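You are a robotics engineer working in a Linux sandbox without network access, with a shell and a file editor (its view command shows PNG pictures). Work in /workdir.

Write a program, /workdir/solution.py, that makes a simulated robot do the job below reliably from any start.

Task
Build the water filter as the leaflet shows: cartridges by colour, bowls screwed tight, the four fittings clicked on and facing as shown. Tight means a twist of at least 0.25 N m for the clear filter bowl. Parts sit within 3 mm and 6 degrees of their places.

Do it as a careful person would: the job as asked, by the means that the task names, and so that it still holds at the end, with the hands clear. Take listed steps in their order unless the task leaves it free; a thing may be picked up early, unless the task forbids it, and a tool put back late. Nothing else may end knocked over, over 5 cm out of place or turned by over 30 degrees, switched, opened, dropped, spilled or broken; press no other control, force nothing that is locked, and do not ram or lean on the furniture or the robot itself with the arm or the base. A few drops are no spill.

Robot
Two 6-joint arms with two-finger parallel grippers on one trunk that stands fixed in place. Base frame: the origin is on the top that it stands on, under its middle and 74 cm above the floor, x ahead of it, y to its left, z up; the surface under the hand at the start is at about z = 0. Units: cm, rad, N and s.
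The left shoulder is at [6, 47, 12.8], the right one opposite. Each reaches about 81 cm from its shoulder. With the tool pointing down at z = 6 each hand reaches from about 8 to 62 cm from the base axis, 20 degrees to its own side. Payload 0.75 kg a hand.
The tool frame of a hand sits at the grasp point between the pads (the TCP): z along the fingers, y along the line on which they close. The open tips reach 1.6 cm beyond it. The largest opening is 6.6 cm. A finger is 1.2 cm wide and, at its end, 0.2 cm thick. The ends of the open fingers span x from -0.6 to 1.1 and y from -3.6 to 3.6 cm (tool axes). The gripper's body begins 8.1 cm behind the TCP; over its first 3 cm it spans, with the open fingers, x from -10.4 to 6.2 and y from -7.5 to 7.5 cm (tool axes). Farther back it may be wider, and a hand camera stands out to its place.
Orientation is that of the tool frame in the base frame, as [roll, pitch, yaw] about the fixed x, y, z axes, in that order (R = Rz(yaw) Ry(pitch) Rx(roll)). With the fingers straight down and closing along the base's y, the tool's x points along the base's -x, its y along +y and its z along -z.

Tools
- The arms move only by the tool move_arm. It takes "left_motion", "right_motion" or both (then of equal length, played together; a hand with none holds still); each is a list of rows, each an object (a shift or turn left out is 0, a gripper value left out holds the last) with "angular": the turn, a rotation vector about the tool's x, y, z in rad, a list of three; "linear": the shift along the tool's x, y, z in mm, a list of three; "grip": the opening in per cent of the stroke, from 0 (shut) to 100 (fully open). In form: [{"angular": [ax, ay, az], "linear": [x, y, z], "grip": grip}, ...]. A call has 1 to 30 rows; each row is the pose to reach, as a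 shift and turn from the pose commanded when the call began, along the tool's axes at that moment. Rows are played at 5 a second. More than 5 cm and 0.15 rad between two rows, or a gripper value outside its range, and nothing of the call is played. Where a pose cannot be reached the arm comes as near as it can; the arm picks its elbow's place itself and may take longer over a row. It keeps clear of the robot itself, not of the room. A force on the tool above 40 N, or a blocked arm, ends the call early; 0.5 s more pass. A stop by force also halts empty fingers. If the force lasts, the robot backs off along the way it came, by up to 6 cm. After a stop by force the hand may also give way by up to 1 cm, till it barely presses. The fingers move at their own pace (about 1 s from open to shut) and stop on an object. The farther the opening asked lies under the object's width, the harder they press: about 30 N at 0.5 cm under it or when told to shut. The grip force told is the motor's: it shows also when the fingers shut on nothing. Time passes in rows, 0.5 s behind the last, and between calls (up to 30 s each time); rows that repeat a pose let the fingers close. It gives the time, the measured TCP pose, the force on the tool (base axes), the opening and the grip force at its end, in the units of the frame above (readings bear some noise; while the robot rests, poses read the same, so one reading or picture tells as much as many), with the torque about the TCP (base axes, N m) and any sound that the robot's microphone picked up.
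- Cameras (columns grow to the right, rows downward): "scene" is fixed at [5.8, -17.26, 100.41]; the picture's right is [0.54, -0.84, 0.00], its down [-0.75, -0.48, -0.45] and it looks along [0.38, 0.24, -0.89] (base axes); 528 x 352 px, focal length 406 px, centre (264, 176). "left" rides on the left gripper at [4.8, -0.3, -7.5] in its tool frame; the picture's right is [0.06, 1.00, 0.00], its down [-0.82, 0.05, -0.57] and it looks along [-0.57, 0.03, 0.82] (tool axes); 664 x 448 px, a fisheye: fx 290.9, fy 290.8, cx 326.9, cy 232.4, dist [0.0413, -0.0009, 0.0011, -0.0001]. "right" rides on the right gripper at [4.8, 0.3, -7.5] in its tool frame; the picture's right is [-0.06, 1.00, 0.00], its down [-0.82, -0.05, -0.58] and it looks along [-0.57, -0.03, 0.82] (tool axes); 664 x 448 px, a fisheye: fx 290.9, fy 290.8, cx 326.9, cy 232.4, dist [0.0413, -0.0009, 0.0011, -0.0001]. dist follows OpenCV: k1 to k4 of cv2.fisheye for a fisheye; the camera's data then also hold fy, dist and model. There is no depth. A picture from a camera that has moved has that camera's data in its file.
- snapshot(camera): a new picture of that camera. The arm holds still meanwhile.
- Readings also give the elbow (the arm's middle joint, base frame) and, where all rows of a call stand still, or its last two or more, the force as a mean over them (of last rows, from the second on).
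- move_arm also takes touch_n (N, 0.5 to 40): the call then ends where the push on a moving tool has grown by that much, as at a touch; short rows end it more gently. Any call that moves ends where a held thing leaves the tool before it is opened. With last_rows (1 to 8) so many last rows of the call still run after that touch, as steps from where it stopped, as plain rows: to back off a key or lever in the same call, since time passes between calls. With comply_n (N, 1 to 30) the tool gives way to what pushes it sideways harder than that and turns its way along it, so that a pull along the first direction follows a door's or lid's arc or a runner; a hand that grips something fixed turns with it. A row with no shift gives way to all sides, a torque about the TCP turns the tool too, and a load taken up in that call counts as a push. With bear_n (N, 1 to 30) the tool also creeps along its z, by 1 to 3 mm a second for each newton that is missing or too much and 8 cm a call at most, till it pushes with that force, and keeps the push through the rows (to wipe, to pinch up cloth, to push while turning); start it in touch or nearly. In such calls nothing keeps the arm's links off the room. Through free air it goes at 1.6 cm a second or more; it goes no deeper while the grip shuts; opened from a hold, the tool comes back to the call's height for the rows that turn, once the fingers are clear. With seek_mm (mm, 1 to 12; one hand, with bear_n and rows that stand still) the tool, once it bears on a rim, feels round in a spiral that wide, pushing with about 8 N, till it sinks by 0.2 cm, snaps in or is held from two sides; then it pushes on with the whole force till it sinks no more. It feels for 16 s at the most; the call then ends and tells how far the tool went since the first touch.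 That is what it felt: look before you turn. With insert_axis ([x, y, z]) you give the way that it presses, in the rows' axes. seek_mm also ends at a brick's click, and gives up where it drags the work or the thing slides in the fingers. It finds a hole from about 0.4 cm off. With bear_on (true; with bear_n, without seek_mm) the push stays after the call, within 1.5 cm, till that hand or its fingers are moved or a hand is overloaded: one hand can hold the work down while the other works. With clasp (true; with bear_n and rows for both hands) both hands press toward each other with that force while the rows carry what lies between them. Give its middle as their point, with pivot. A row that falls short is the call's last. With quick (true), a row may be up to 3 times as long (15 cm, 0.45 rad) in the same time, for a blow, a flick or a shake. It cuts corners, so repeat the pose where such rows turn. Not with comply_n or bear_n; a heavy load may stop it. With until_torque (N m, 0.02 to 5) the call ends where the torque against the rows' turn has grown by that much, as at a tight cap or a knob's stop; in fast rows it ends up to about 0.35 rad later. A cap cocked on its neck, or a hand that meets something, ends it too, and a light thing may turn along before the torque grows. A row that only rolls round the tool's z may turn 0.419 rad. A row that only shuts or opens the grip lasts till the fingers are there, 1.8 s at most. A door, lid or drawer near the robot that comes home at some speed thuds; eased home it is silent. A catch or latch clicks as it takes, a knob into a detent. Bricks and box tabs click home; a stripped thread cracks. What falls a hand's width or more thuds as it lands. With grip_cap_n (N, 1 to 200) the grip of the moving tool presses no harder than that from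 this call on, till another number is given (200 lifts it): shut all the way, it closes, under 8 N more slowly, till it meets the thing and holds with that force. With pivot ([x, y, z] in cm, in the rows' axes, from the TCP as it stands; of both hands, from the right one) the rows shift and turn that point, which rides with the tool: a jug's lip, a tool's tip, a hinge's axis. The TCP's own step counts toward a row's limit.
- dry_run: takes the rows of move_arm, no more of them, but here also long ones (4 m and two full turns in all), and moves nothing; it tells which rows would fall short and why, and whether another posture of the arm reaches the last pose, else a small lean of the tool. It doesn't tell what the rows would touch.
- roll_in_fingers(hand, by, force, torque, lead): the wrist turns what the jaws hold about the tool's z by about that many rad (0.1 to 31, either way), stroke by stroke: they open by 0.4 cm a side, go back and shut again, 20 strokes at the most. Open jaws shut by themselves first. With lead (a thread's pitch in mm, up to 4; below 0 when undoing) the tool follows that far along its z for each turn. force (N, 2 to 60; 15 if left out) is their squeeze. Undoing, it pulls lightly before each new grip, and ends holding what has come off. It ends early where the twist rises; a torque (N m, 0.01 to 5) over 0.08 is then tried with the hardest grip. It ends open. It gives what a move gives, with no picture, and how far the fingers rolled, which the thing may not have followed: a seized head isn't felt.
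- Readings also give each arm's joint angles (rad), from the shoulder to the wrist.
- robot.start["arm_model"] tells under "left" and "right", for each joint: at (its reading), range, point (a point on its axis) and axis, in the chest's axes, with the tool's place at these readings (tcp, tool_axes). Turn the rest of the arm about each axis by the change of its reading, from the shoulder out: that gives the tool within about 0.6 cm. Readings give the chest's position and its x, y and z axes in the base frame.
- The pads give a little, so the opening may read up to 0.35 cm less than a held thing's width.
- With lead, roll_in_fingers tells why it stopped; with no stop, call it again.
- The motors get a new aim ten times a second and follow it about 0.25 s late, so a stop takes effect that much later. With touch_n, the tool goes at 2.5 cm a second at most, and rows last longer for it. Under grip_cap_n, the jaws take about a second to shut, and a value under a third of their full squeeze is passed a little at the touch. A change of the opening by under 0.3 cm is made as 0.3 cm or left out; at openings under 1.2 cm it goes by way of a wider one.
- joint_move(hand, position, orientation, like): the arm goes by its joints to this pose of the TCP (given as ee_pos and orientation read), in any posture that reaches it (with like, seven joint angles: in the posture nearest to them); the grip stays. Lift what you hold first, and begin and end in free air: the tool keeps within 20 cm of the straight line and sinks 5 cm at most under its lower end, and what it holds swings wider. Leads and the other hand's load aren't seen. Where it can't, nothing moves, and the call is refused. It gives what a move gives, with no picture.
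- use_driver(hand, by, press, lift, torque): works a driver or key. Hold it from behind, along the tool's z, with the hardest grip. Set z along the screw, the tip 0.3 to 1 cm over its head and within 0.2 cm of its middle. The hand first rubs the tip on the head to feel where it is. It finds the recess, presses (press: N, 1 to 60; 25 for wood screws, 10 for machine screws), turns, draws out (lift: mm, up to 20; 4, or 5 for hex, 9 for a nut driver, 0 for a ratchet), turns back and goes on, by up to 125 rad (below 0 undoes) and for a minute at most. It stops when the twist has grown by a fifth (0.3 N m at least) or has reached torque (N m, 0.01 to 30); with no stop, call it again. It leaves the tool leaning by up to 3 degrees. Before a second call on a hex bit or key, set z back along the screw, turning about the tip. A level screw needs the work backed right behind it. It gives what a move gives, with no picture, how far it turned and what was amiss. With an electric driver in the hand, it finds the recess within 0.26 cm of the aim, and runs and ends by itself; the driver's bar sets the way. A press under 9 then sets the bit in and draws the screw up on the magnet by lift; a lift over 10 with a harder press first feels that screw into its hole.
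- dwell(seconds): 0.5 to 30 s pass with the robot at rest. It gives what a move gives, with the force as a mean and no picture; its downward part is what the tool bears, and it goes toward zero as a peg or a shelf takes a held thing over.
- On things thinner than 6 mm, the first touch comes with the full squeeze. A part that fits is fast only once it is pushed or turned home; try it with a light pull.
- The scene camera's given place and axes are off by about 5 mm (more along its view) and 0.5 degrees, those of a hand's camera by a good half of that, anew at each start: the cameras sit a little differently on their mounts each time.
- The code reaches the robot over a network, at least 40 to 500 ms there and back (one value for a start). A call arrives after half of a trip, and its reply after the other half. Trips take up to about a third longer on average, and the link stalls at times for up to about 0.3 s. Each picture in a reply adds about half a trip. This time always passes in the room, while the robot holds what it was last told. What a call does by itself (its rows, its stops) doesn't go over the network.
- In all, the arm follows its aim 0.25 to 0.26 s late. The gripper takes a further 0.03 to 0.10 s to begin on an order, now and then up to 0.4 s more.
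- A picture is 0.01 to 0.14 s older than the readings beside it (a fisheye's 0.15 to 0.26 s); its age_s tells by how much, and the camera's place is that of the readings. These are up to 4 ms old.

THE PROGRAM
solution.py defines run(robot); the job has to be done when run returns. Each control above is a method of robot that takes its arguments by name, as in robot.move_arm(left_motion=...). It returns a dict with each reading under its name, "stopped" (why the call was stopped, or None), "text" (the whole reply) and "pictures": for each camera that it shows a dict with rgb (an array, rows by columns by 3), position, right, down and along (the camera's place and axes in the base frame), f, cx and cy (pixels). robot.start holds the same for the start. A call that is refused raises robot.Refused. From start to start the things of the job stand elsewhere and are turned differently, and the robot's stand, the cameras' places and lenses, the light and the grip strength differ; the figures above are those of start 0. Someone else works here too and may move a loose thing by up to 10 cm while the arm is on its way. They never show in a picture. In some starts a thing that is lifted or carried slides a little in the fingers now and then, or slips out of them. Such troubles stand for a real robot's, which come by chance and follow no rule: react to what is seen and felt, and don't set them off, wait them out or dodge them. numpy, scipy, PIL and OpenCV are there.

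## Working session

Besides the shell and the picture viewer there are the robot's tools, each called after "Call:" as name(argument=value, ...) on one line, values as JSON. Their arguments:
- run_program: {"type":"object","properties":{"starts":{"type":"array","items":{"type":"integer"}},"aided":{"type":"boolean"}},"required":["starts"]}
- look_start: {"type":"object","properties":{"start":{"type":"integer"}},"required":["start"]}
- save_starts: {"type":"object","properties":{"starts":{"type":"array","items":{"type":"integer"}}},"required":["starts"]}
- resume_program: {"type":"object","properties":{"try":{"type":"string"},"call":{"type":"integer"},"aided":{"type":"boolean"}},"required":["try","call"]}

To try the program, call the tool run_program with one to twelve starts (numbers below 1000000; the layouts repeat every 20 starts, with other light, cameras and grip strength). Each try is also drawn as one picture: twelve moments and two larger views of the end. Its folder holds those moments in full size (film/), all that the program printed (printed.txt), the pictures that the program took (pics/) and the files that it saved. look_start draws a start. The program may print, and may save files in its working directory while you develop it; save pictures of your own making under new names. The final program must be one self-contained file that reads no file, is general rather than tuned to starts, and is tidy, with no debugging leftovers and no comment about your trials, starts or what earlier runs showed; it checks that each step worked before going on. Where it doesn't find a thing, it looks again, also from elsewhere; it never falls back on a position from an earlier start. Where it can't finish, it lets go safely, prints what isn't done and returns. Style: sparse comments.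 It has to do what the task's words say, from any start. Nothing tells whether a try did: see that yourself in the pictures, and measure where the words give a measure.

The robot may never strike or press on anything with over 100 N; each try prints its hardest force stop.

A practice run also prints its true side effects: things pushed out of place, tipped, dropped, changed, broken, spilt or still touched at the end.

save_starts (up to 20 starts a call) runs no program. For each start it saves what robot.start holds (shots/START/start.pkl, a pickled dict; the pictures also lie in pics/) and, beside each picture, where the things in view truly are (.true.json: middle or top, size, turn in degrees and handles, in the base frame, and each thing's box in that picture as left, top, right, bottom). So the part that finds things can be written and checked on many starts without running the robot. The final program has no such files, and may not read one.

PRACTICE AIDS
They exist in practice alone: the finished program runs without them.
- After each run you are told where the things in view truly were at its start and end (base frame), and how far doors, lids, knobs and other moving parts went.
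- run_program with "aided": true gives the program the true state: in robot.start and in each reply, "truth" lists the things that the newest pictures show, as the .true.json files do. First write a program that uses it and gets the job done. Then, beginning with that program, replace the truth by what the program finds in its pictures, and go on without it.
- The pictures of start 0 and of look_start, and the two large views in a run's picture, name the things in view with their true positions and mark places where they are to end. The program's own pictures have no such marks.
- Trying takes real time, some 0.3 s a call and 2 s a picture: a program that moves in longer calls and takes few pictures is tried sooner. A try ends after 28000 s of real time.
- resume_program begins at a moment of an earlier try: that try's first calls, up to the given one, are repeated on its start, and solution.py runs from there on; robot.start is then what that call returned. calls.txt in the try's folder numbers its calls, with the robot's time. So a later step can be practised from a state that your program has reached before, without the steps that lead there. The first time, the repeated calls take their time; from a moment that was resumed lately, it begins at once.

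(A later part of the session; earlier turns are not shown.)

Call:
run_program(starts=[0,1,2,3,4,5,6,7,8,9,13,11], aided=true)

```text
start 0: the program ran to its end; ended at 442 s after 191 calls; force stops 0; side effects: none; picture: runs/035_start0/film.png
truly, at the start (base frame, cm): water filter base middle [40.4, -2.5, 3.3], turned -89.0 degrees; red seal ring middle [26.7, 30.7, 2.0], turned -89.0 degrees; yellow filter cartridge middle [43.3, 23.6, 4.9], turned -89.0 degrees; blue end plug middle [35.2, 30.9, 2.3], turned -89.0 degrees; red seal ring middle [26.8, 23.2, 2.0], turned -89.0 degrees; black filter cartridge middle [43.2, 31.1, 4.9], turned -89.0 degrees; blue end plug middle [35.3, 23.4, 2.3], turned -89.0 degrees; red seal ring middle [27.0, 15.7, 2.0], turned -89.0 degrees; green filter cartridge middle [43.5, 16.1, 4.9], turned -89.0 degrees; blue end plug middle [35.5, 15.9, 2.3], turned -89.0 degrees; clear filter bowl middle [43.8, -22.4, 5.8], turned -89.0 degrees; clear filter bowl middle [44.1, -32.4, 5.8], turned -89.0 degrees; clear filter bowl middle [35.1, -36.1, 5.8], turned -89.0 degrees; grey inlet elbow middle [27.2, 6.0, 2.6], turned -89.0 degrees; filter gauge middle [27.4, -3.8, 3.7], turned -89.0 degrees; red filter lever middle [27.7, -12.3, 2.5], turned -89.0 degrees
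truly, at the end (base frame, cm): water filter base middle [40.4, -2.5, 3.3], turned -89.0 degrees; red seal ring middle [26.7, 30.7, 2.0], turned -89.0 degrees; yellow filter cartridge middle [43.3, 23.6, 4.9], turned -89.0 degrees; blue end plug middle [35.2, 30.9, 2.3], turned -89.0 degrees; red seal ring middle [42.8, -2.4, 3.8], turned 61.0 degrees; black filter cartridge middle [43.2, 31.1, 4.9], turned -89.0 degrees; blue end plug middle [35.3, 23.4, 2.3], turned -89.0 degrees; red seal ring middle [42.9, -11.1, 3.8], turned -141.0 degrees; green filter cartridge middle [43.5, 16.1, 4.9], turned -89.0 degrees; blue end plug middle [35.5, 15.9, 2.3], turned -89.0 degrees; clear filter bowl middle [43.8, -22.4, 5.8], turned -89.0 degrees; clear filter bowl middle [44.1, -32.4, 5.8], turned -89.0 degrees; clear filter bowl middle [35.1, -36.1, 5.8], turned -89.0 degrees; grey inlet elbow middle [27.2, 6.0, 2.6], turned -89.0 degrees; filter gauge middle [27.4, -3.8, 3.7], turned -89.0 degrees; red filter lever middle [27.7, -12.3, 2.5], turned -89.0 degrees
Trying again: test drop of seal ring.
Trying again: test drop of seal ring.
calls 191 pics 47 real 864

start 1: the program ran to its end; ended at 415 s after 180 calls; force stops 0; side effects: none; picture: runs/035_start1/film.png
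truly, at the start (base frame, cm): water filter base middle [34.7, -2.5, 3.3], turned -93.0 degrees; red seal ring middle [23.5, 31.6, 2.0], turned -93.0 degrees; yellow filter cartridge middle [39.6, 23.3, 4.9], turned -93.0 degrees; blue end plug middle [32.0, 31.2, 2.3], turned -93.0 degrees; red seal ring middle [23.1, 24.2, 2.0], turned -93.0 degrees; black filter cartridge middle [40.0, 30.8, 4.9], turned -93.0 degrees; blue end plug middle [31.6, 23.7, 2.3], turned -93.0 degrees; red seal ring middle [22.7, 16.7, 2.0], turned -93.0 degrees; green filter cartridge middle [39.2, 15.8, 4.9], turned -93.0 degrees; blue end plug middle [31.2, 16.2, 2.3], turned -93.0 degrees; clear filter bowl middle [36.7, -22.6, 5.8], turned -93.0 degrees; clear filter bowl middle [36.2, -32.6, 5.8], turned -93.0 degrees; clear filter bowl middle [27.0, -35.6, 5.8], turned -93.0 degrees; grey inlet elbow middle [22.2, 7.0, 2.6], turned -93.0 degrees; filter gauge middle [21.7, -2.8, 3.7], turned -93.0 degrees; red filter lever middle [21.4, -11.3, 2.5], turned -93.0 degrees
truly, at the end (base frame, cm): water filter base middle [34.7, -2.5, 3.3], turned -93.0 degrees; red seal ring middle [23.5, 31.6, 2.0], turned -93.0 degrees; yellow filter cartridge middle [48.2, 19.1, 1.7], turned 0.0 degrees; blue end plug middle [32.0, 31.2, 2.3], turned -93.0 degrees; red seal ring middle [23.1, 24.2, 2.0], turned -93.0 degrees; black filter cartridge middle [37.1, -2.6, 7.5], turned -24.0 degrees; blue end plug middle [31.6, 23.7, 2.3], turned -93.0 degrees; red seal ring middle [22.7, 16.7, 2.0], turned -93.0 degrees; green filter cartridge middle [36.6, -11.1, 7.5], turned -145.0 degrees; blue end plug middle [31.1, 16.2, 2.3], turned -92.0 degrees; clear filter bowl middle [36.7,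 -22.6, 5.8], turned -93.0 degrees; clear filter bowl middle [36.2, -32.6, 5.8], turned -93.0 degrees; clear filter bowl middle [27.0, -35.6, 5.8], turned -93.0 degrees; grey inlet elbow middle [22.2, 7.0, 2.6], turned -93.0 degrees; filter gauge middle [21.7, -2.8, 3.7], turned -93.0 degrees; red filter lever middle [21.4, -11.3, 2.5], turned -93.0 degrees
Trying again: test drop of green cartridge.
Trying again: test drop of black cartridge.
calls 180 pics 55 real 836

start 2: the program ran to its end; ended at 282 s after 124 calls; force stops 0; side effects: none; picture: runs/035_start2/film.png
truly, at the start (base frame, cm): water filter base middle [39.8, -0.6, 3.3], turned -88.0 degrees; red seal ring middle [25.8, 32.6, 2.0], turned -88.0 degrees; yellow filter cartridge middle [42.5, 25.5, 4.9], turned -88.0 degrees; blue end plug middle [34.3, 32.8, 2.3], turned -88.0 degrees; red seal ring middle [26.0, 25.1, 2.0], turned -88.0 degrees; black filter cartridge middle [42.3, 33.0, 4.9], turned -88.0 degrees; blue end plug middle [34.5, 25.3, 2.3], turned -88.0 degrees; red seal ring middle [26.3, 17.6, 2.0], turned -88.0 degrees; green filter cartridge middle [42.7, 18.0, 4.9], turned -88.0 degrees; blue end plug middle [34.7, 17.8, 2.3], turned -88.0 degrees; clear filter bowl middle [43.3, -20.5, 5.8], turned -88.0 degrees; clear filter bowl middle [43.6, -30.5, 5.8], turned -88.0 degrees; clear filter bowl middle [34.7, -34.2, 5.8], turned -88.0 degrees; grey inlet elbow middle [26.5, 7.9, 2.6], turned -88.0 degrees; filter gauge middle [26.8, -1.9, 3.7], turned -88.0 degrees; red filter lever middle [27.1, -10.4, 2.5], turned -88.0 degrees
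truly, at the end (base frame, cm): water filter base middle [39.8, -0.6, 3.3], turned -88.0 degrees; red seal ring middle [25.8, 32.6, 2.0], turned -88.0 degrees; yellow filter cartridge middle [41.9, 8.1, 7.5], turned -97.0 degrees; blue end plug middle [34.3, 32.8, 2.3], turned -88.0 degrees; red seal ring middle [26.0, 25.1, 2.0], turned -88.0 degrees; black filter cartridge middle [42.3, 33.0, 4.9], turned -88.0 degrees; blue end plug middle [34.5, 25.3, 2.3], turned -88.0 degrees; red seal ring middle [26.3, 17.6, 2.0], turned -88.0 degrees; green filter cartridge middle [42.7, 18.0, 4.9], turned -88.0 degrees; blue end plug middle [41.9, 8.1, 11.6], turned -22.0 degrees; clear filter bowl middle [43.3, -20.5, 5.8], turned -88.0 degrees; clear filter bowl middle [43.6, -30.5, 5.8], turned -88.0 degrees; clear filter bowl middle [34.7, -34.2, 5.8], turned -88.0 degrees; grey inlet elbow middle [26.5, 7.9, 2.6], turned -88.0 degrees; filter gauge middle [26.8, -1.9, 3.7], turned -88.0 degrees; red filter lever middle [27.1, -10.4, 2.5], turned -88.0 degrees
Trying again: test drop of end plug.
calls 124 pics 44 real 555

start 3: the program ran to its end; ended at 651 s after 264 calls; force stops 0; side effects: none; picture: runs/035_start3/film.png
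truly, at the start (base frame, cm): water filter base middle [34.3, -3.6, 3.3], turned -90.0 degrees; red seal ring middle [21.4, 30.0, 2.0], turned -90.0 degrees; yellow filter cartridge middle [37.8, 22.4, 4.9], turned -90.0 degrees; blue end plug middle [29.9, 29.9, 2.3], turned -90.0 degrees; red seal ring middle [21.3, 22.5, 2.0], turned -90.0 degrees; black filter cartridge middle [37.9, 29.9, 4.9], turned -90.0 degrees; blue end plug middle [29.8, 22.4, 2.3], turned -90.0 degrees; red seal ring middle [21.3, 15.0, 2.0], turned -90.0 degrees; green filter cartridge middle [37.8, 14.9, 4.9], turned -90.0 degrees; blue end plug middle [29.8, 14.9, 2.3], turned -90.0 degrees; clear filter bowl middle [37.3, -23.6, 5.8], turned -90.0 degrees; clear filter bowl middle [37.3, -33.6, 5.8], turned -90.0 degrees; clear filter bowl middle [28.3, -37.1, 5.8], turned -90.0 degrees; grey inlet elbow middle [21.3, 5.3, 2.6], turned -90.0 degrees; filter gauge middle [21.3, -4.5, 3.7], turned -90.0 degrees; red filter lever middle [21.4, -13.0, 2.5], turned -90.0 degrees
truly, at the end (base frame, cm): water filter base middle [34.3, -3.6, 3.3], turned -90.0 degrees; red seal ring middle [21.4, 30.0, 2.0], turned -90.0 degrees; yellow filter cartridge middle [37.8, 22.4, 4.9], turned -90.0 degrees; blue end plug middle [29.9, 29.9, 2.3], turned -90.0 degrees; red seal ring middle [21.3, 22.5, 2.0], turned -90.0 degrees; black filter cartridge middle [37.9, 29.9, 4.9], turned -90.0 degrees; blue end plug middle [29.8, 22.4, 2.3], turned -90.0 degrees; red seal ring middle [21.3, 15.0, 2.0], turned -90.0 degrees; green filter cartridge middle [37.8, 14.9, 4.9], turned -90.0 degrees; blue end plug middle [29.8, 14.9, 2.3], turned -90.0 degrees; clear filter bowl middle [36.6,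 -12.3, 8.8], turned 90.0 degrees; clear filter bowl middle [36.7, -3.7, 8.8], turned 163.0 degrees; clear filter bowl middle [28.3, -37.1, 5.8], turned -90.0 degrees; grey inlet elbow middle [21.3, 5.3, 2.6], turned -90.0 degrees; filter gauge middle [21.3, -4.5, 3.7], turned -90.0 degrees; red filter lever middle [21.4, -13.0, 2.5], turned -90.0 degrees
Trying again: test drop of bowl.
Trying again: test drop of bowl.
calls 264 pics 65 real 1528

start 4: the program ran to its end; ended at 413 s after 158 calls; force stops 0; side effects: none; picture: runs/035_start4/film.png
truly, at the start (base frame, cm): water filter base middle [39.9, 0.3, 3.3], turned -92.0 degrees; red seal ring middle [28.1, 34.2, 2.0], turned -92.0 degrees; yellow filter cartridge middle [44.3, 26.1, 4.9], turned -92.0 degrees; blue end plug middle [36.6, 33.9, 2.3], turned -92.0 degrees; red seal ring middle [27.8, 26.7, 2.0], turned -92.0 degrees; black filter cartridge middle [44.6, 33.6, 4.9], turned -92.0 degrees; blue end plug middle [36.3, 26.4, 2.3], turned -92.0 degrees; red seal ring middle [27.5, 19.2, 2.0], turned -92.0 degrees; green filter cartridge middle [44.0, 18.6, 4.9], turned -92.0 degrees; blue end plug middle [36.0, 18.9, 2.3], turned -92.0 degrees; clear filter bowl middle [42.2, -19.8, 5.8], turned -92.0 degrees; clear filter bowl middle [41.9, -29.8, 5.8], turned -92.0 degrees; clear filter bowl middle [32.7, -33.0, 5.8], turned -92.0 degrees; grey inlet elbow middle [27.2, 9.5, 2.6], turned -92.0 degrees; filter gauge middle [26.9, -0.3, 3.7], turned -92.0 degrees; red filter lever middle [26.7, -8.8, 2.5], turned -92.0 degrees
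truly, at the end (base frame, cm): water filter base middle [39.9, 0.3, 3.3], turned -92.0 degrees; red seal ring middle [28.1, 34.2, 2.0], turned -92.0 degrees; yellow filter cartridge middle [44.3, 26.1, 4.9], turned -92.0 degrees; blue end plug middle [36.6, 33.9, 2.3], turned -92.0 degrees; red seal ring middle [27.8, 26.7, 2.0], turned -92.0 degrees; black filter cartridge middle [44.6, 33.6, 4.9], turned -92.0 degrees; blue end plug middle [36.3, 26.4, 2.3], turned -92.0 degrees; red seal ring middle [27.5, 19.2, 2.0], turned -92.0 degrees; green filter cartridge middle [44.0, 18.6, 4.9], turned -92.0 degrees; blue end plug middle [36.0, 18.9, 2.3], turned -92.0 degrees; clear filter bowl middle [42.2, -19.8, 5.8], turned -92.0 degrees; clear filter bowl middle [41.9, -29.8, 5.8], turned -92.0 degrees; clear filter bowl middle [32.7, -33.0, 5.8], turned -92.0 degrees; grey inlet elbow middle [35.9, 12.8, 5.2], turned -92.0 degrees; filter gauge middle [35.6, 4.7, 6.3], turned -92.0 degrees; red filter lever middle [26.7, -8.8, 2.5], turned -92.0 degrees
Trying again: test drop of gauge.
Trying again: test drop of inlet elbow.
calls 158 pics 53 real 742

start 5: the program ran to its end; ended at 470 s after 212 calls; force stops 0; side effects: none; picture: runs/035_start5/film.png
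truly, at the start (base frame, cm): water filter base middle [35.9, -3.4, 3.3], turned -89.0 degrees; red seal ring middle [22.0, 29.7, 2.0], turned -89.0 degrees; yellow filter cartridge middle [38.7, 22.6, 4.9], turned -89.0 degrees; blue end plug middle [30.5, 29.9, 2.3], turned -89.0 degrees; red seal ring middle [22.2, 22.2, 2.0], turned -89.0 degrees; black filter cartridge middle [38.5, 30.1, 4.9], turned -89.0 degrees; blue end plug middle [30.7, 22.4, 2.3], turned -89.0 degrees; red seal ring middle [22.4, 14.7, 2.0], turned -89.0 degrees; green filter cartridge middle [38.9, 15.1, 4.9], turned -89.0 degrees; blue end plug middle [30.9, 14.9, 2.3], turned -89.0 degrees; clear filter bowl middle [39.4, -23.4, 5.8], turned -89.0 degrees; clear filter bowl middle [39.6, -33.4, 5.8], turned -89.0 degrees; clear filter bowl middle [30.7, -37.1, 5.8], turned -89.0 degrees; grey inlet elbow middle [22.7, 5.0, 2.6], turned -89.0 degrees; filter gauge middle [22.9, -4.8, 3.7], turned -89.0 degrees; red filter lever middle [23.2, -13.3, 2.5], turned -89.0 degrees
truly, at the end (base frame, cm): water filter base middle [35.9, -3.4, 3.3], turned -89.0 degrees; yellow filter cartridge middle [38.7, 22.6, 4.9], turned -89.0 degrees; blue end plug middle [30.5, 29.9, 2.3], turned -89.0 degrees; red seal ring middle [22.2, 22.2, 2.0], turned -89.0 degrees; black filter cartridge middle [38.5, 30.1, 4.9], turned -89.0 degrees; blue end plug middle [30.7, 22.4, 2.3], turned -89.0 degrees; red seal ring middle [22.4, 14.7, 2.0], turned -89.0 degrees; green filter cartridge middle [38.9, 15.1, 4.9], turned -89.0 degrees; blue end plug middle [30.9, 14.9, 2.3], turned -89.0 degrees; clear filter bowl middle [39.4, -23.4, 5.8], turned -89.0 degrees; clear filter bowl middle [39.6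, -33.4, 5.8], turned -89.0 degrees; clear filter bowl middle [30.7, -37.1, 5.8], turned -89.0 degrees; grey inlet elbow middle [22.7, 5.0, 2.6], turned -89.0 degrees; filter gauge middle [31.4, 0.8, 6.3], turned -88.0 degrees; red filter lever middle [30.4, -7.9, 5.1], turned -87.0 degrees; filter spout middle [24.4, -25.2, 6.4], turned -89.0 degrees
Trying again: test drop of gauge.
Trying again: test drop of lever.
calls 212 pics 61 real 860

start 6: the program ran to its end; ended at 538 s after 217 calls; force stops 0; side effects: none; picture: runs/035_start6/film.png
truly, at the start (base frame, cm): water filter base middle [39.8, -0.4, 3.3], turned -91.0 degrees; red seal ring middle [27.7, 33.5, 2.0], turned -91.0 degrees; yellow filter cartridge middle [44.0, 25.6, 4.9], turned -91.0 degrees; blue end plug middle [36.2, 33.3, 2.3], turned -91.0 degrees; red seal ring middle [27.5, 26.0, 2.0], turned -91.0 degrees; black filter cartridge middle [44.2, 33.1, 4.9], turned -91.0 degrees; blue end plug middle [36.0, 25.8, 2.3], turned -91.0 degrees; red seal ring middle [27.3, 18.5, 2.0], turned -91.0 degrees; green filter cartridge middle [43.8, 18.1, 4.9], turned -91.0 degrees; blue end plug middle [35.8, 18.3, 2.3], turned -91.0 degrees; clear filter bowl middle [42.3, -20.4, 5.8], turned -91.0 degrees; clear filter bowl middle [42.1, -30.4, 5.8], turned -91.0 degrees; clear filter bowl middle [33.0, -33.7, 5.8], turned -91.0 degrees; grey inlet elbow middle [27.1, 8.8, 2.6], turned -91.0 degrees; filter gauge middle [26.8, -1.0, 3.7], turned -91.0 degrees; red filter lever middle [26.7, -9.5, 2.5], turned -91.0 degrees
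truly, at the end (base frame, cm): water filter base middle [39.9, -0.3, 3.3], turned -91.0 degrees; red seal ring middle [27.7, 33.5, 2.0], turned -91.0 degrees; yellow filter cartridge middle [44.0, 25.6, 4.9], turned -91.0 degrees; blue end plug middle [36.2, 33.3, 2.3], turned -91.0 degrees; red seal ring middle [27.5, 26.0, 2.0], turned -91.0 degrees; black filter cartridge middle [44.2, 33.1, 4.9], turned -91.0 degrees; blue end plug middle [36.0, 25.8, 2.3], turned -91.0 degrees; red seal ring middle [27.3, 18.5, 2.0], turned -91.0 degrees; green filter cartridge middle [43.8, 18.1, 4.9], turned -91.0 degrees; blue end plug middle [35.8, 18.3, 2.3], turned -91.0 degrees; clear filter bowl middle [42.1, -9.0, 8.8], turned 93.0 degrees; clear filter bowl middle [42.1, -30.4, 5.8], turned -91.0 degrees; clear filter bowl middle [33.0, -33.7, 5.8], turned -91.0 degrees; grey inlet elbow middle [27.1, 8.8, 2.6], turned -91.0 degrees; filter gauge middle [26.8, -1.0, 3.7], turned -91.0 degrees; red filter lever middle [26.7, -9.5, 2.5], turned -91.0 degrees
Trying again: test drop of spout.
calls 217 pics 60 real 1096

start 7: the program ran to its end; ended at 698 s after 242 calls; force stops 0; side effects: none; picture: runs/035_start7/film.png
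truly, at the start (base frame, cm): water filter base middle [34.7, -3.4, 3.3], turned -88.0 degrees; red seal ring middle [20.8, 29.7, 2.0], turned -88.0 degrees; yellow filter cartridge middle [37.5, 22.7, 4.9], turned -88.0 degrees; blue end plug middle [29.3, 29.9, 2.3], turned -88.0 degrees; red seal ring middle [21.0, 22.2, 2.0], turned -88.0 degrees; black filter cartridge middle [37.3, 30.2, 4.9], turned -88.0 degrees; blue end plug middle [29.5, 22.4, 2.3], turned -88.0 degrees; red seal ring middle [21.2, 14.7, 2.0], turned -88.0 degrees; green filter cartridge middle [37.7, 15.2, 4.9], turned -88.0 degrees; blue end plug middle [29.7, 14.9, 2.3], turned -88.0 degrees; clear filter bowl middle [38.3, -23.3, 5.8], turned -88.0 degrees; clear filter bowl middle [38.6, -33.3, 5.8], turned -88.0 degrees; clear filter bowl middle [29.7, -37.1, 5.8], turned -88.0 degrees; grey inlet elbow middle [21.5, 5.0, 2.6], turned -88.0 degrees; filter gauge middle [21.8, -4.8, 3.7], turned -88.0 degrees; red filter lever middle [22.1, -13.3, 2.5], turned -88.0 degrees
truly, at the end (base frame, cm): water filter base middle [34.7, -3.4, 3.3], turned -88.0 degrees; red seal ring middle [20.8, 29.7, 2.0], turned -88.0 degrees; yellow filter cartridge middle [37.5, 22.7, 4.9], turned -88.0 degrees; blue end plug middle [29.3, 29.9, 2.3], turned -88.0 degrees; red seal ring middle [21.0, 22.2, 2.0], turned -88.0 degrees; black filter cartridge middle [37.3, 30.1, 4.9], turned -88.0 degrees; blue end plug middle [29.5, 22.4, 2.3], turned -88.0 degrees; red seal ring middle [21.2, 14.7, 2.0], turned -88.0 degrees; green filter cartridge middle [37.7, 15.2, 4.9], turned -88.0 degrees; blue end plug middle [29.7, 14.9, 2.3], turned -88.0 degrees; clear filter bowl middle [37.4,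 -12.0, 8.8], turned 92.0 degrees; clear filter bowl middle [38.6, -33.3, 5.8], turned -88.0 degrees; clear filter bowl middle [29.7, -37.1, 5.8], turned -88.0 degrees; grey inlet elbow middle [21.5, 5.0, 2.6], turned -88.0 degrees; filter gauge middle [21.8, -4.8, 3.7], turned -88.0 degrees; red filter lever middle [22.1, -13.3, 2.5], turned -88.0 degrees
Trying again: test drop of spout.
SKIP 239 spout its pin the spout could not be fitted
calls 242 pics 85 real 1272

start 8: the program ran to its end; ended at 405 s after 216 calls; force stops 0; side effects: none; picture: runs/035_start8/film.png
truly, at the start (base frame, cm): water filter base middle [35.0, -4.5, 3.3], turned -88.0 degrees; red seal ring middle [21.1, 28.6, 2.0], turned -88.0 degrees; yellow filter cartridge middle [37.8, 21.6, 4.9], turned -88.0 degrees; blue end plug middle [29.6, 28.9, 2.3], turned -88.0 degrees; red seal ring middle [21.3, 21.1, 2.0], turned -88.0 degrees; black filter cartridge middle [37.6, 29.1, 4.9], turned -88.0 degrees; blue end plug middle [29.8, 21.4, 2.3], turned -88.0 degrees; red seal ring middle [21.5, 13.6, 2.0], turned -88.0 degrees; green filter cartridge middle [38.0, 14.1, 4.9], turned -88.0 degrees; blue end plug middle [30.0, 13.9, 2.3], turned -88.0 degrees; clear filter bowl middle [38.6, -24.4, 5.8], turned -88.0 degrees; clear filter bowl middle [38.8, -34.4, 5.8], turned -88.0 degrees; clear filter bowl middle [29.9, -38.2, 5.8], turned -88.0 degrees; grey inlet elbow middle [21.8, 3.9, 2.6], turned -88.0 degrees; filter gauge middle [22.1, -5.9, 3.7], turned -88.0 degrees; red filter lever middle [22.4, -14.4, 2.5], turned -88.0 degrees
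truly, at the end (base frame, cm): water filter base middle [35.0, -4.5, 3.3], turned -88.0 degrees; red seal ring middle [21.1, 28.6, 2.0], turned -88.0 degrees; yellow filter cartridge middle [37.8, 21.6, 4.9], turned -88.0 degrees; blue end plug middle [29.6, 28.8, 2.3], turned -88.0 degrees; red seal ring middle [21.3, 21.1, 2.0], turned -88.0 degrees; black filter cartridge middle [37.6, 29.1, 4.9], turned -88.0 degrees; blue end plug middle [29.8, 21.4, 2.3], turned -88.0 degrees; red seal ring middle [21.5, 13.6, 2.0], turned -88.0 degrees; green filter cartridge middle [38.0, 14.1, 4.9], turned -88.0 degrees; blue end plug middle [30.0, 13.9, 2.3], turned -88.0 degrees; clear filter bowl middle [38.6, -24.4, 5.8], turned -88.0 degrees; clear filter bowl middle [38.8, -34.4, 5.8], turned -88.0 degrees; clear filter bowl middle [29.9, -38.2, 5.8], turned -88.0 degrees; grey inlet elbow middle [30.3, 7.8, 5.2], turned -90.0 degrees; filter gauge middle [22.1, -5.9, 3.7], turned -88.0 degrees; red filter lever middle [29.5, -9.0, 5.1], turned -88.0 degrees
Trying again: test drop of inlet elbow.
Trying again: test drop of lever.
calls 216 pics 61 real 786

start 9: the program ran to its end; ended at 228 s after 115 calls; force stops 0; side effects: none; picture: runs/035_start9/film.png
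truly, at the start (base frame, cm): water filter base middle [31.4, 0.5, 3.3], turned -89.0 degrees; red seal ring middle [18.1, 33.8, 2.0], turned -89.0 degrees; yellow filter cartridge middle [34.6, 26.5, 4.9], turned -89.0 degrees; blue end plug middle [26.6, 33.9, 2.3], turned -89.0 degrees; red seal ring middle [18.1, 26.3, 2.0], turned -89.0 degrees; black filter cartridge middle [34.6, 34.0, 4.9], turned -89.0 degrees; blue end plug middle [26.6, 26.4, 2.3], turned -89.0 degrees; red seal ring middle [18.2, 18.8, 2.0], turned -89.0 degrees; green filter cartridge middle [34.7, 19.0, 4.9], turned -89.0 degrees; blue end plug middle [26.7, 18.9, 2.3], turned -89.0 degrees; clear filter bowl middle [34.6, -19.5, 5.8], turned -89.0 degrees; clear filter bowl middle [34.8, -29.5, 5.8], turned -89.0 degrees; clear filter bowl middle [25.8, -33.1, 5.8], turned -89.0 degrees; grey inlet elbow middle [18.3, 9.1, 2.6], turned -89.0 degrees; filter gauge middle [18.4, -0.7, 3.7], turned -89.0 degrees; red filter lever middle [18.6, -9.2, 2.5], turned -89.0 degrees
truly, at the end (base frame, cm): water filter base middle [31.4, 0.5, 3.3], turned -89.0 degrees; red seal ring middle [33.8, 9.1, 3.8], turned -31.0 degrees; yellow filter cartridge middle [34.6, 26.5, 4.9], turned -89.0 degrees; blue end plug middle [26.6, 33.9, 2.3], turned -89.0 degrees; red seal ring middle [33.9, 0.5, 3.8], turned -92.0 degrees; black filter cartridge middle [34.6, 34.0, 4.9], turned -89.0 degrees; blue end plug middle [26.6, 26.4, 2.3], turned -89.0 degrees; red seal ring middle [34.0, -8.1, 3.8], turned -122.0 degrees; green filter cartridge middle [34.7, 19.0, 4.9], turned -89.0 degrees; blue end plug middle [26.7, 18.9, 2.3], turned -89.0 degrees; clear filter bowl middle [34.6, -19.5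, 5.8], turned -89.0 degrees; clear filter bowl middle [34.8, -29.5, 5.8], turned -89.0 degrees; clear filter bowl middle [25.8, -33.1, 5.8], turned -89.0 degrees; grey inlet elbow middle [18.3, 9.1, 2.6], turned -89.0 degrees; filter gauge middle [18.4, -0.7, 3.7], turned -89.0 degrees; red filter lever middle [18.6, -9.2, 2.5], turned -89.0 degrees
calls 115 pics 37 real 508

start 13: the program ran to its end; ended at 279 s after 129 calls; force stops 0; side effects: none; picture: runs/035_start13/film.png
truly, at the start (base frame, cm): water filter base middle [31.6, 1.0, 3.3], turned -90.0 degrees; red seal ring middle [18.5, 34.5, 2.0], turned -90.0 degrees; yellow filter cartridge middle [35.0, 27.0, 4.9], turned -90.0 degrees; blue end plug middle [27.0, 34.5, 2.3], turned -90.0 degrees; red seal ring middle [18.5, 27.0, 2.0], turned -90.0 degrees; black filter cartridge middle [35.0, 34.5, 4.9], turned -90.0 degrees; blue end plug middle [27.0, 27.0, 2.3], turned -90.0 degrees; red seal ring middle [18.6, 19.5, 2.0], turned -90.0 degrees; green filter cartridge middle [35.1, 19.5, 4.9], turned -90.0 degrees; blue end plug middle [27.1, 19.5, 2.3], turned -90.0 degrees; clear filter bowl middle [34.6, -19.0, 5.8], turned -90.0 degrees; clear filter bowl middle [34.6, -29.0, 5.8], turned -90.0 degrees; clear filter bowl middle [25.7, -32.5, 5.8], turned -90.0 degrees; grey inlet elbow middle [18.6, 9.8, 2.6], turned -90.0 degrees; filter gauge middle [18.6, 0.0, 3.7], turned -90.0 degrees; red filter lever middle [18.7, -8.5, 2.5], turned -90.0 degrees
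truly, at the end (base frame, cm): water filter base middle [31.6, 1.0, 3.3], turned -90.0 degrees; red seal ring middle [34.0, 9.7, 3.8], turned -42.0 degrees; yellow filter cartridge middle [35.0, 27.0, 4.9], turned -90.0 degrees; blue end plug middle [27.0, 34.5, 2.3], turned -90.0 degrees; red seal ring middle [34.0, 1.0, 3.8], turned -91.0 degrees; black filter cartridge middle [35.0, 34.5, 4.9], turned -90.0 degrees; blue end plug middle [27.0, 27.0, 2.3], turned -90.0 degrees; red seal ring middle [34.1, -7.6, 3.8], turned -122.0 degrees; green filter cartridge middle [35.1, 19.5, 4.9], turned -90.0 degrees; blue end plug middle [27.1, 19.5, 2.3], turned -90.0 degrees; clear filter bowl middle [34.6, -19.0, 5.8], turned -90.0 degrees; clear filter bowl middle [34.6, -29.0, 5.8], turned -90.0 degrees; clear filter bowl middle [25.7, -32.5, 5.8], turned -90.0 degrees; grey inlet elbow middle [18.6, 9.8, 2.6], turned -90.0 degrees; filter gauge middle [18.6, 0.0, 3.7], turned -90.0 degrees; red filter lever middle [18.7, -8.5, 2.5], turned -90.0 degrees
Trying again: test drop of seal ring.
calls 129 pics 41 real 566

start 11: the program ran to its end; ended at 586 s after 224 calls; force stops 0; side effects: none; picture: runs/035_start11/film.png
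truly, at the start (base frame, cm): water filter base middle [39.4, -2.5, 3.3], turned -88.0 degrees; red seal ring middle [25.5, 30.6, 2.0], turned -88.0 degrees; yellow filter cartridge middle [42.2, 23.6, 4.9], turned -88.0 degrees; blue end plug middle [34.0, 30.9, 2.3], turned -88.0 degrees; red seal ring middle [25.7, 23.1, 2.0], turned -88.0 degrees; black filter cartridge middle [42.0, 31.1, 4.9], turned -88.0 degrees; blue end plug middle [34.2, 23.4, 2.3], turned -88.0 degrees; red seal ring middle [25.9, 15.6, 2.0], turned -88.0 degrees; green filter cartridge middle [42.4, 16.1, 4.9], turned -88.0 degrees; blue end plug middle [34.4, 15.9, 2.3], turned -88.0 degrees; clear filter bowl middle [43.0, -22.4, 5.8], turned -88.0 degrees; clear filter bowl middle [43.2, -32.4, 5.8], turned -88.0 degrees; clear filter bowl middle [34.3, -36.2, 5.8], turned -88.0 degrees; grey inlet elbow middle [26.2, 5.9, 2.6], turned -88.0 degrees; filter gauge middle [26.4, -3.9, 3.7], turned -88.0 degrees; red filter lever middle [26.8, -12.4, 2.5], turned -88.0 degrees
truly, at the end (base frame, cm): water filter base middle [39.4, -2.5, 3.3], turned -89.0 degrees; red seal ring middle [25.5, 30.6, 2.0], turned -88.0 degrees; yellow filter cartridge middle [42.2, 23.6, 4.9], turned -88.0 degrees; blue end plug middle [34.0, 30.9, 2.3], turned -88.0 degrees; red seal ring middle [25.7, 23.1, 2.0], turned -88.0 degrees; black filter cartridge middle [42.0, 31.1, 4.9], turned -88.0 degrees; blue end plug middle [34.2, 23.4, 2.3], turned -88.0 degrees; red seal ring middle [25.9, 15.6, 2.0], turned -88.0 degrees; green filter cartridge middle [42.4, 16.1, 4.9], turned -88.0 degrees; blue end plug middle [34.4, 15.9, 2.3], turned -88.0 degrees; clear filter bowl middle [42.0,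 -11.0, 8.8], turned 102.0 degrees; clear filter bowl middle [43.2, -32.4, 5.8], turned -88.0 degrees; clear filter bowl middle [34.3, -36.2, 5.8], turned -88.0 degrees; grey inlet elbow middle [26.2, 5.9, 2.6], turned -88.0 degrees; filter gauge middle [26.4, -3.9, 3.7], turned -88.0 degrees; red filter lever middle [26.8, -12.4, 2.5], turned -88.0 degrees
Trying again: test drop of bowl.
calls 224 pics 59 real 1323
```

```bash
cd /workdir && cat dev/lg.sh; for s in 0 1 2 3 4 5 6 7 8 11 13; do echo "--- $s"; grep -E "REFOUND|DROPPED|!!|REVIEW| plan |SKIP" runs/035_start$s/log.txt | cut -c1-260 | sed -E "s/base \[.*//"; done
```

```text
#!/bin/bash
# lg.sh RUN_start FROM TO [width]: compact log between two calls
awk -v a=$2 -v b=$3 '/^  # /{n=$2} n>=a && n<=b' /workdir/runs/$1/log.txt | sed -E "s/\[[0-9.]+s ([0-9]+)\]/t\1/; s/; the commanded.*//; s/stops so far.*//; s/0 \{'hand': '(left|right)'\}/\1/; s/ +/ /g; s/\[ /[/g" | cut -c1-${4:-170}
--- 0
43 plan (seal ring[26.44 15.58  1.82]t0h1 [ 2.4 -8.6  2.6]t0h-0) -> <17.0 left g0 lean 45 side 10 lift 0.00 to h-50 l45 goal [ 2.4 -8.6  2.6]t0h-60>
DROPPED seal ring [26.2  15.51  5.59]t3h-0
!! 58 advance: Trouble test drop of seal ring
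64 REFOUND True seal ring[26.16 15.53  1.84]t0h1 [26.17 15.53  2.08] truth ('red seal ring', [26.7, 15.7, 2.0], -93.0, 0)
64 plan (seal ring[26.16 15.53  1.84]t0h1 [ 2.4 -8.6  2.6]t0h-0) -> <16.5 left g0 lean 45 side -0 lift 0.00 to h-50 l45 goal [ 2.4 -8.6  2.6]t0h-50>
111 REVIEW seal ring [0.   0.06 0.92] tilt 19.5 yaw -6.3 truth ('red seal ring', [43.0, -11.0, 4.6], -140.0, 17) 
125 REVIEW seal ring [-0.07 -0.03 -0.04] tilt 0.8 yaw 0.4 truth ('red seal ring', [42.9, -11.1, 3.8], -141.0, 0) 
125 plan (seal ring[26.3  23.07  1.81]t0h1 [2.4 0.  2.6]t0h-0) -> <8.3 left g0 lean 25 side -0 lift 0.00 to h-30 l25 goal [2.4 0.  2.6]t0h-30>
DROPPED seal ring [33.72  9.73  7.33]t1h-14
!! 146 advance: Trouble test drop of seal ring
152 REFOUND True seal ring[34.1   9.59  3.18]t33h-60 [33.99  9.66  3.38] truth ('red seal ring', [34.5, 9.8, 3.3], -109.0, 33)
152 plan (seal ring[34.1   9.59  3.18]t33h-60 [2.4 0.  2.6]t0h-0) -> <34.0 left g0 lean 30 side -140 lift 0.57 to h-20 l30 goal [2.4 0.  2.6]t0h120>
187 REVIEW seal ring [-0.   -0.03 -0.03] tilt 0.2 yaw -0.7 truth ('red seal ring', [42.8, -2.4, 3.8], 61.0, 0) 
--- 1
43 plan (green cartridge[39.59 16.01  0.98]t0h-2 [ 2.4 -8.6  2.6]t0h-0) -> <15.3 left g5 lean 45 side -0 lift 0.00 to h-50 l45 goal [ 2.4 -8.6  2.6]t0h-50>
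DROPPED green cartridge [39.31 16.29  4.13]t0h-1
!! 56 advance: Trouble test drop of green cartridge
62 REFOUND True green cartridge[38.62 16.08  1.07]t1h-2 [38.57 16.07  4.98] truth ('green filter cartridge', [38.2, 15.9, 4.9], -93.0, 0)
62 plan (green cartridge[38.62 16.08  1.07]t1h-2 [ 2.4 -8.6  2.6]t0h-0) -> <15.5 left g5 lean 45 side -0 lift 0.00 to h-50 l45 goal [ 2.4 -8.6  2.6]t0h-50>
95 REVIEW green cartridge [-0.02 -0.01  0.05] tilt 1.5 yaw 0.7 truth ('green filter cartridge', [36.6, -11.1, 7.5], -145.0, 1) 
95 plan (black cartridge[40.25 31.08  0.92]t0h-3 [2.4 0.  2.6]t0h-0) -> <8.9 left g12 lean 25 side -0 lift 0.00 to h-40 l25 goal [ 2.4 -0.   2.6]t0h-40>
DROPPED black cartridge [38.85 17.74  8.17]t1h-18
!! 110 advance: Trouble test drop of black cartridge
116 REFOUND True black cartridge[41.59 16.73  2.82]t90h27 [38.11 14.95  2.85] truth ('black filter cartridge', [37.8, 14.8, 2.8], -63.0, 90)
116 plan (black cartridge[41.59 16.73  2.82]t90h27 [2.4 0.  2.6]t0h-0) -> <30.8 left g12 lean 60 side -170 lift 1.35 to h-30 l60 goal [-10.5   4.    0. ]t0h140>
142 plan (black cartridge[24.8   2.2   0.99]t0h137 [2.4 0.  2.6]t0h-0) -> <6.0 right g12 lean 20 side -140 lift 0.00 to h10 l20 goal [2.4 0.  2.6]t0h150>
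176 REVIEW black cartridge [0.03 0.05 0.04] tilt 0.1 yaw 1.2 truth ('black filter cartridge', [37.1, -2.6, 7.5], -24.0, 0) 
--- 2
43 plan (yellow cartridge[42.57 25.37  0.96]t0h2 [2.4 8.6 2.6]t0h-0) -> <3.3 left g3 lean 10 side -0 lift 0.00 to h-10 l10 goal [2.4 8.6 2.6]t0h-10>
73 REVIEW yellow cartridge [-0.08 -0.02  0.01] tilt 0.2 yaw -0.8 truth ('yellow filter cartridge', [41.9, 8.1, 7.5], -97.0, 0) 
73 plan (end plug[34.68 17.65  1.09]t0h1 [2.4  8.6  9.42]t0h-0) -> <4.1 left g1 lean 15 side -0 lift 0.00 to h-10 l15 goal [2.4  8.6  9.42]t0h-10>
DROPPED end plug [36.71 14.59 10.28]t0h-2
!! 87 advance: Trouble test drop of end plug
93 REFOUND True end plug[36.69 14.62  0.91]t0h4 [36.69 14.62  2.11] truth ('blue end plug', [36.7, 14.7, 2.2], -91.0, 0)
93 plan (end plug[36.69 14.62  0.91]t0h4 [2.4  8.6  9.42]t0h-0) -> <15.1 left g1 lean 15 side -80 lift 0.00 to h-10 l15 goal [2.4  8.6  9.42]t0h70>
120 REVIEW end plug [-0.03  0.01  0.01] tilt 0.2 yaw -0.6 truth ('blue end plug', [41.9, 8.1, 11.6], -22.0, 0) 
--- 3
43 plan (bowl[ 37.58 -23.85   0.99]t0h-1 [ 2.4 -8.6  3. ]t0h-0) -> <1.3 right g10 lean 5 side -0 lift 0.00 to h-0 l5 goal [ 2.4 -8.6  3. ]t0h-0>
DROPPED bowl [ 37.45 -24.06   5.33]t0h-1
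!! 55 advance: Trouble test drop of bowl
61 REFOUND True bowl[ 37.46 -24.11   1.08]t1h0 [ 37.44 -24.06   5.94] truth ('clear filter bowl', [37.2, -23.8, 5.8], -90.0, 0)
61 plan (bowl[ 37.46 -24.11   1.08]t1h0 [ 2.4 -8.6  3. ]t0h-0) -> <1.5 right g10 lean 5 side -0 lift 0.00 to h-0 l5 goal [ 2.4 -8.6  3. ]t0h-0>
89 REVIEW bowl [-0.03 -0.    0.77] tilt 0.1 yaw 0.6 truth ('clear filter bowl', [36.7, -12.2, 9.6], -90.0, 0) 
149 REVIEW bowl [ 0.01  0.13 -0.  ] tilt 1.0 yaw 0.3 truth ('clear filter bowl', [36.7, -12.2, 8.8], 90.0, 0) 
149 plan (bowl[ 37.48 -33.86   0.97]t0h-1 [2.4 0.  3. ]t0h-0) -> <9.1 right g10 lean 25 side -0 lift 0.00 to h60 l25 goal [ 2.4 -0.   3. ]t0h60>
DROPPED bowl [ 37.13 -27.73   9.17]t1h11
!! 164 advance: Trouble test drop of bowl
168 REFOUND True bowl[ 36.5  -27.6    1.09]t0h19 [ 36.48 -27.6    5.95] truth ('clear filter bowl', [36.2, -27.3, 5.8], -78.0, 0)
168 plan (bowl[ 36.5  -27.6    1.09]t0h19 [2.4 0.  3. ]t0h-0) -> <9.1 right g10 lean 25 side -20 lift 0.00 to h60 l25 goal [ 2.4 -0.   3. ]t0h80>
197 REVIEW bowl [-0.02  0.02  0.76] tilt 0.1 yaw 0.0 truth ('clear filter bowl', [36.7, -3.7, 9.6], -18.0, 0) 
259 REVIEW bowl [ 0.28  0.15 -0.  ] tilt 2.4 yaw 0.2 truth ('clear filter bowl', [36.7, -3.7, 8.8], 163.0, 0) 
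--- 4
43 plan (gauge[26.51 -0.58  0.95]t0h-3 [-4.41  4.3   2.6 ]t0h-0) -> <0.9 left g14 lean 5 side -0 lift 0.00 to h-0 l5 goal [-4.41  4.3   2.6 ]t0h-0>
DROPPED gauge [26.49 -0.56  5.45]t1h-2
!! 56 advance: Trouble test drop of gauge
70 REFOUND True gauge[26.58 -0.72  1.56]t19h-1 [27.25 -0.13  4.1 ] truth ('filter gauge', [27.5, 0.3, 4.3], -91.0, 19)
70 plan (gauge[26.58 -0.72  1.56]t19h-1 [-4.41  4.3   2.6 ]t0h-0) -> <9.2 left g14 lean 5 side -0 lift 0.00 to h-0 l5 goal [-4.41  4.3   2.6 ]t0h-0>
93 REVIEW gauge [ 0.05 -0.01  0.08] tilt 0.1 yaw 0.1 truth ('filter gauge', [35.7, 4.7, 6.4], -92.0, 0) 
103 REVIEW gauge [ 0.03  0.01 -0.11] tilt 0.2 yaw -0.2 truth ('filter gauge', [35.6, 4.7, 6.3], -92.0, 0) 
103 plan (inlet elbow[26.91  8.49  0.95]t0h-2 [-4.41 11.6   2.6 ]t0h-0) -> <0.3 left g17 lean 5 side -0 lift 0.00 to h-0 l5 goal [-4.41 11.6   2.6 ]t0h-0>
DROPPED inlet elbow [26.99  8.4   5.36]t2h-1
!! 117 advance: Trouble test drop of inlet elbow
123 REFOUND True inlet elbow[27.03  8.35  1.05]t0h3 [26.97  9.31  2.65] truth ('grey inlet elbow', [27.1, 9.5, 2.6], -87.0, 0)
123 plan (inlet elbow[27.03  8.35  1.05]t0h3 [-4.41 11.6   2.6 ]t0h-0) -> <0.5 left g17 lean 5 side -0 lift 0.00 to h-0 l5 goal [-4.41 11.6   2.6 ]t0h-0>
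145 REVIEW inlet elbow [0.05 0.02 0.09] tilt 0.7 yaw -0.4 truth ('grey inlet elbow', [35.9, 12.8, 5.3], -92.0, 0) 
154 REVIEW inlet elbow [0.01 0.03 0.02] tilt 0.6 yaw 0.2 truth ('grey inlet elbow', [35.9, 12.8, 5.2], -92.0, 0) 
--- 5
43 plan (gauge[22.71 -5.03  0.93]t0h1 [-4.41  4.3   2.6 ]t0h-0) -> <3.8 right g14 lean 10 side -0 lift 0.00 to h-0 l10 goal [-4.41  4.3   2.6 ]t0h-0>
DROPPED gauge [25.99 -2.93  6.27]t0h1
!! 57 advance: Trouble test drop of gauge
63 REFOUND True gauge[25.37 -1.84  2.19]t91h-56 [26.88 -4.07  2.15] truth ('filter gauge', [27.1, -3.8, 2.0], -145.0, 94)
63 plan (gauge[25.37 -1.84  2.19]t91h-56 [-4.41  4.3   2.6 ]t0h-0) -> <55.6 right g9 lean 90 side -180 lift 0.00 to h40 l0 goal [-8.94  4.73  0.98]t90h-140>
87 plan (gauge[26.73  0.82  1.98]t89h-139 [-4.41  4.3   2.6 ]t0h-0) -> <16.3 right g14 lean 40 side -0 lift 0.00 to h-0 l40 goal [-11.   3.   0.]t0h-0>
114 plan (gauge[24.68 -0.98  1.  ]t0h1 [-4.41  4.3   2.6 ]t0h-0) -> <2.6 left g14 lean 10 side -0 lift 0.00 to h-0 l10 goal [-4.41  4.3   2.6 ]t0h-0>
142 REVIEW gauge [ 0.04 -0.02  0.1 ] tilt 0.1 yaw -0.4 truth ('filter gauge', [31.4, 0.7, 6.4], -89.0, 0) 
154 REVIEW gauge [ 0.03  0.01 -0.05] tilt 0.1 yaw 0.7 truth ('filter gauge', [31.4, 0.8, 6.3], -88.0, 0) 
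154 plan (lever[ 24.12 -13.61   0.94]t0h-1 [-4.41 -4.3   2.6 ]t0h-0) -> <0.2 right g7 lean 5 side -0 lift 0.00 to h-0 l5 goal [-4.41 -4.3   2.6 ]t0h-0>
DROPPED lever [ 24.13 -13.5    5.23]t0h1
!! 167 advance: Trouble test drop of lever
173 REFOUND True lever[ 23.6  -13.65   1.55]t43h5 [ 21.71 -13.88   1.85] truth ('red filter lever', [22.0, -13.6, 2.2], -85.0, 42)
173 plan (lever[ 23.6  -13.65   1.55]t43h5 [-4.41 -4.3   2.6 ]t0h-0) -> <10.4 right g7 lean 5 side -0 lift 0.00 to h-0 l5 goal [-4.41 -4.3   2.6 ]t0h-0>
199 REVIEW lever [-0.02  0.08  0.17] tilt 2.7 yaw 1.1 truth ('red filter lever', [30.3, -7.8, 5.2], -87.0, 5) 
208 REVIEW lever [ 0.04 -0.    0.01] tilt 0.8 yaw 1.8 truth ('red filter lever', [30.4, -7.9, 5.1], -87.0, 0) 
--- 6
43 plan (bowl[ 43.07 -20.17   0.96]t0h-1 [ 2.4 -8.6  3. ]t0h-0) -> <7.3 right g10 lean 25 side -0 lift 0.00 to h20 l25 goal [ 2.4 -8.6  3. ]t0h20>
69 REVIEW bowl [-0.   -0.02  0.77] tilt 0.4 yaw 0.7 truth ('clear filter bowl', [42.1, -9.0, 9.6], -71.0, 0) 
134 REVIEW bowl [ 0.03  0.22 -0.02] tilt 1.4 yaw 0.0 truth ('clear filter bowl', [42.1, -9.0, 8.8], 93.0, 0) 
134 plan (spout[ 31.07 -21.55   1.01]t5h-1 [ -4.41 -11.6    2.6 ]t0h-0) -> <28.4 right g19 lean 5 side 180 lift 0.00 to h180 l5 goal [ -4.41 -11.6    2.6 ]t0h0>
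DROPPED spout [ 31.   -21.54   3.71]t5h-3
!! 151 advance: Trouble test drop of spout
170 REFOUND True spout[ 30.94 -21.55   1.39]t6h-0 [ 28.07 -21.49   6.69] truth None
170 plan (spout[ 30.94 -21.55   1.39]t6h-0 [ -4.41 -11.6    2.6 ]t0h-0) -> <28.4 right g19 lean 5 side 180 lift 0.00 to h180 l5 goal [ -4.41 -11.6    2.6 ]t0h0>
200 REVIEW spout [-0.28 -0.06  0.18] tilt 1.2 yaw 0.2 truth None 
213 REVIEW spout [0.1  0.08 0.07] tilt 1.1 yaw 1.0 truth None 
--- 7
43 plan (bowl[ 38.64 -23.12   0.99]t0h2 [ 2.4 -8.6  3. ]t0h-0) -> <2.5 right g10 lean 10 side -0 lift 0.00 to h-0 l10 goal [ 2.4 -8.6  3. ]t0h-0>
70 REVIEW bowl [-0.02  0.    0.76] tilt 0.2 yaw -0.7 truth ('clear filter bowl', [37.4, -12.0, 9.6], -88.0, 0) 
130 REVIEW bowl [ 0.04  0.2  -0.02] tilt 1.3 yaw 0.3 truth ('clear filter bowl', [37.4, -12.0, 8.8], 92.0, 0) 
130 plan (spout[ 26.74 -25.02   1.02]t5h2 [ -4.41 -11.6    2.6 ]t0h-0) -> <28.2 right g19 lean 5 side 180 lift 0.00 to h180 l5 goal [ -4.41 -11.6    2.6 ]t0h0>
DROPPED spout [ 26.72 -24.93   5.38]t5h-0
!! 147 advance: Trouble test drop of spout
239 REFOUND False spout[ 26.72 -24.93   5.38]t5h-0 [ 23.88 -25.01  10.69] truth None
SKIP 239 spout its pin the spout could not be fitted
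--- 8
43 plan (inlet elbow[21.99  2.62  0.96]t0h2 [-4.41 11.6   2.6 ]t0h-0) -> <0.3 left g17 lean 5 side -0 lift 0.00 to h-0 l5 goal [-4.41 11.6   2.6 ]t0h-0>
DROPPED inlet elbow [25.4   3.96  6.38]t0h2
!! 60 advance: Trouble test drop of inlet elbow
66 REFOUND True inlet elbow[25.49  5.32  1.99]t91h41 [26.07  7.1   1.91] truth ('grey inlet elbow', [26.1, 7.6, 1.9], -48.0, 90)
66 plan (inlet elbow[25.49  5.32  1.99]t91h41 [-4.41 11.6   2.6 ]t0h-0) -> <40.9 left g9 lean 110 side -0 lift 0.13 to h-0 l20 goal [-12.6   11.04   0.98]t90h-0>
93 plan (inlet elbow[22.39  5.67  2.06]t90h1 [-4.41 11.6   2.6 ]t0h-0) -> <17.6 left g17 lean 60 side -0 lift 0.16 to h-20 l60 goal [-11.33  11.1    0.  ]t0h-20>
119 plan (inlet elbow[23.54  5.81  1.  ]t0h-19 [-4.41 11.6   2.6 ]t0h-0) -> <2.1 left g17 lean 5 side -0 lift 0.00 to h-0 l5 goal [-4.41 11.6   2.6 ]t0h-0>
146 REVIEW inlet elbow [-0.    0.03  0.15] tilt 0.9 yaw -1.1 truth ('grey inlet elbow', [30.3, 7.8, 5.3], -89.0, 0) 
156 REVIEW inlet elbow [-0.01  0.02  0.05] tilt 0.4 yaw -0.8 truth ('grey inlet elbow', [30.3, 7.8, 5.2], -90.0, 0) 
156 plan (lever[ 23.66 -14.9    0.92]t0h-1 [-4.41 -4.3   2.6 ]t0h-0) -> <0.2 right g7 lean 5 side -0 lift 0.00 to h-0 l5 goal [-4.41 -4.3   2.6 ]t0h-0>
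DROPPED lever [ 26.24 -12.87   7.19]t0h1
!! 173 advance: Trouble test drop of lever
179 REFOUND True lever[ 26.52 -12.75   0.97]t1h0 [ 25.3  -12.76   2.46] truth ('red filter lever', [25.3, -12.3, 2.5], -89.0, 0)
179 plan (lever[ 26.52 -12.75   0.97]t1h0 [-4.41 -4.3   2.6 ]t0h-0) -> <0.5 right g7 lean 5 side -0 lift 0.00 to h-0 l5 goal [-4.41 -4.3   2.6 ]t0h-0>
203 REVIEW lever [ 0.01 -0.    0.15] tilt 0.5 yaw 0.5 truth ('red filter lever', [29.5, -9.0, 5.2], -88.0, 0) 
212 REVIEW lever [ 0.03 -0.01  0.01] tilt 0.5 yaw 0.5 truth ('red filter lever', [29.5, -9.0, 5.1], -88.0, 0) 
--- 11
43 plan (bowl[ 42.26 -22.45   0.99]t0h0 [ 2.4 -8.6  3. ]t0h-0) -> <5.3 right g10 lean 20 side -0 lift 0.00 to h10 l20 goal [ 2.4 -8.6  3. ]t0h10>
DROPPED bowl [ 42.15 -22.54   3.45]t0h1
!! 54 advance: Trouble test drop of bowl
60 REFOUND True bowl[ 41.82 -22.56   1.11]t1h1 [ 41.79 -22.52   5.97] truth ('clear filter bowl', [42.5, -22.5, 5.8], -88.0, 0)
60 plan (bowl[ 41.82 -22.56   1.11]t1h1 [ 2.4 -8.6  3. ]t0h-0) -> <5.7 right g10 lean 20 side -0 lift 0.00 to h10 l20 goal [ 2.4 -8.6  3. ]t0h10>
87 REVIEW bowl [-0.03 -0.    0.77] tilt 0.3 yaw -0.5 truth ('clear filter bowl', [42.0, -11.0, 9.6], -77.0, 0) 
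147 REVIEW bowl [0.   0.13 0.  ] tilt 0.9 yaw -0.4 truth ('clear filter bowl', [42.0, -11.0, 8.8], 102.0, 0) 
147 plan (spout[ 30.38 -24.21   1.13]t6h-0 [ -4.41 -11.6    2.6 ]t0h-0) -> <28.4 right g19 lean 5 side 180 lift 0.00 to h180 l5 goal [ -4.41 -11.6    2.6 ]t0h0>
174 REVIEW spout [-0.24 -0.06  0.19] tilt 1.0 yaw 0.1 truth None 
189 REVIEW spout [-0.28 -0.07  0.13] tilt 1.3 yaw -1.8 truth None 
205 REVIEW spout [-0.22 -0.07  0.22] tilt 1.0 yaw 0.7 truth None 
220 REVIEW spout [-0.   -0.06  0.12] tilt 0.2 yaw 0.1 truth None 
--- 13
43 plan (seal ring[18.86 19.08  1.81]t0h-0 [ 2.4 -8.6  2.6]t0h-0) -> <9.1 left g0 lean 30 side -0 lift 0.00 to h-30 l30 goal [ 2.4 -8.6  2.6]t0h-30>
68 REVIEW seal ring [ 0.01  0.03 -0.03] tilt 0.1 yaw -0.5 truth ('red seal ring', [34.1, -7.6, 3.8], -122.0, 0) 
68 plan (seal ring[18.92 26.58  1.87]t0h-1 [2.4 0.  2.6]t0h-0) -> <3.0 left g0 lean 5 side -0 lift 0.00 to h-0 l5 goal [2.4 0.  2.6]t0h-0>
87 REVIEW seal ring [-0.01  0.02 -0.02] tilt 0.2 yaw 0.1 truth ('red seal ring', [34.0, 1.0, 3.8], -91.0, 0) 
87 plan (seal ring[18.99 34.06  1.86]t0h-1 [2.4 8.6 2.6]t0h-0) -> <17.5 left g0 lean 0 side -50 lift 0.33 to h-0 l0 goal [2.4 8.6 2.6]t0h50>
DROPPED seal ring [18.96 34.16  4.22]t0h-1
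!! 99 advance: Trouble test drop of seal ring
105 REFOUND True seal ring[18.97 34.17  1.83]t0h0 [18.97 34.17  2.07] truth ('red seal ring', [18.5, 34.6, 2.0], -91.0, 0)
105 plan (seal ring[18.97 34.17  1.83]t0h0 [2.4 8.6 2.6]t0h-0) -> <17.9 left g0 lean 0 side -50 lift 0.33 to h-0 l0 goal [2.4 8.6 2.6]t0h50>
125 REVIEW seal ring [0.05 0.06 0.  ] tilt 0.2 yaw 0.1 truth ('red seal ring', [34.0, 9.7, 3.8], -42.0, 0) 
```

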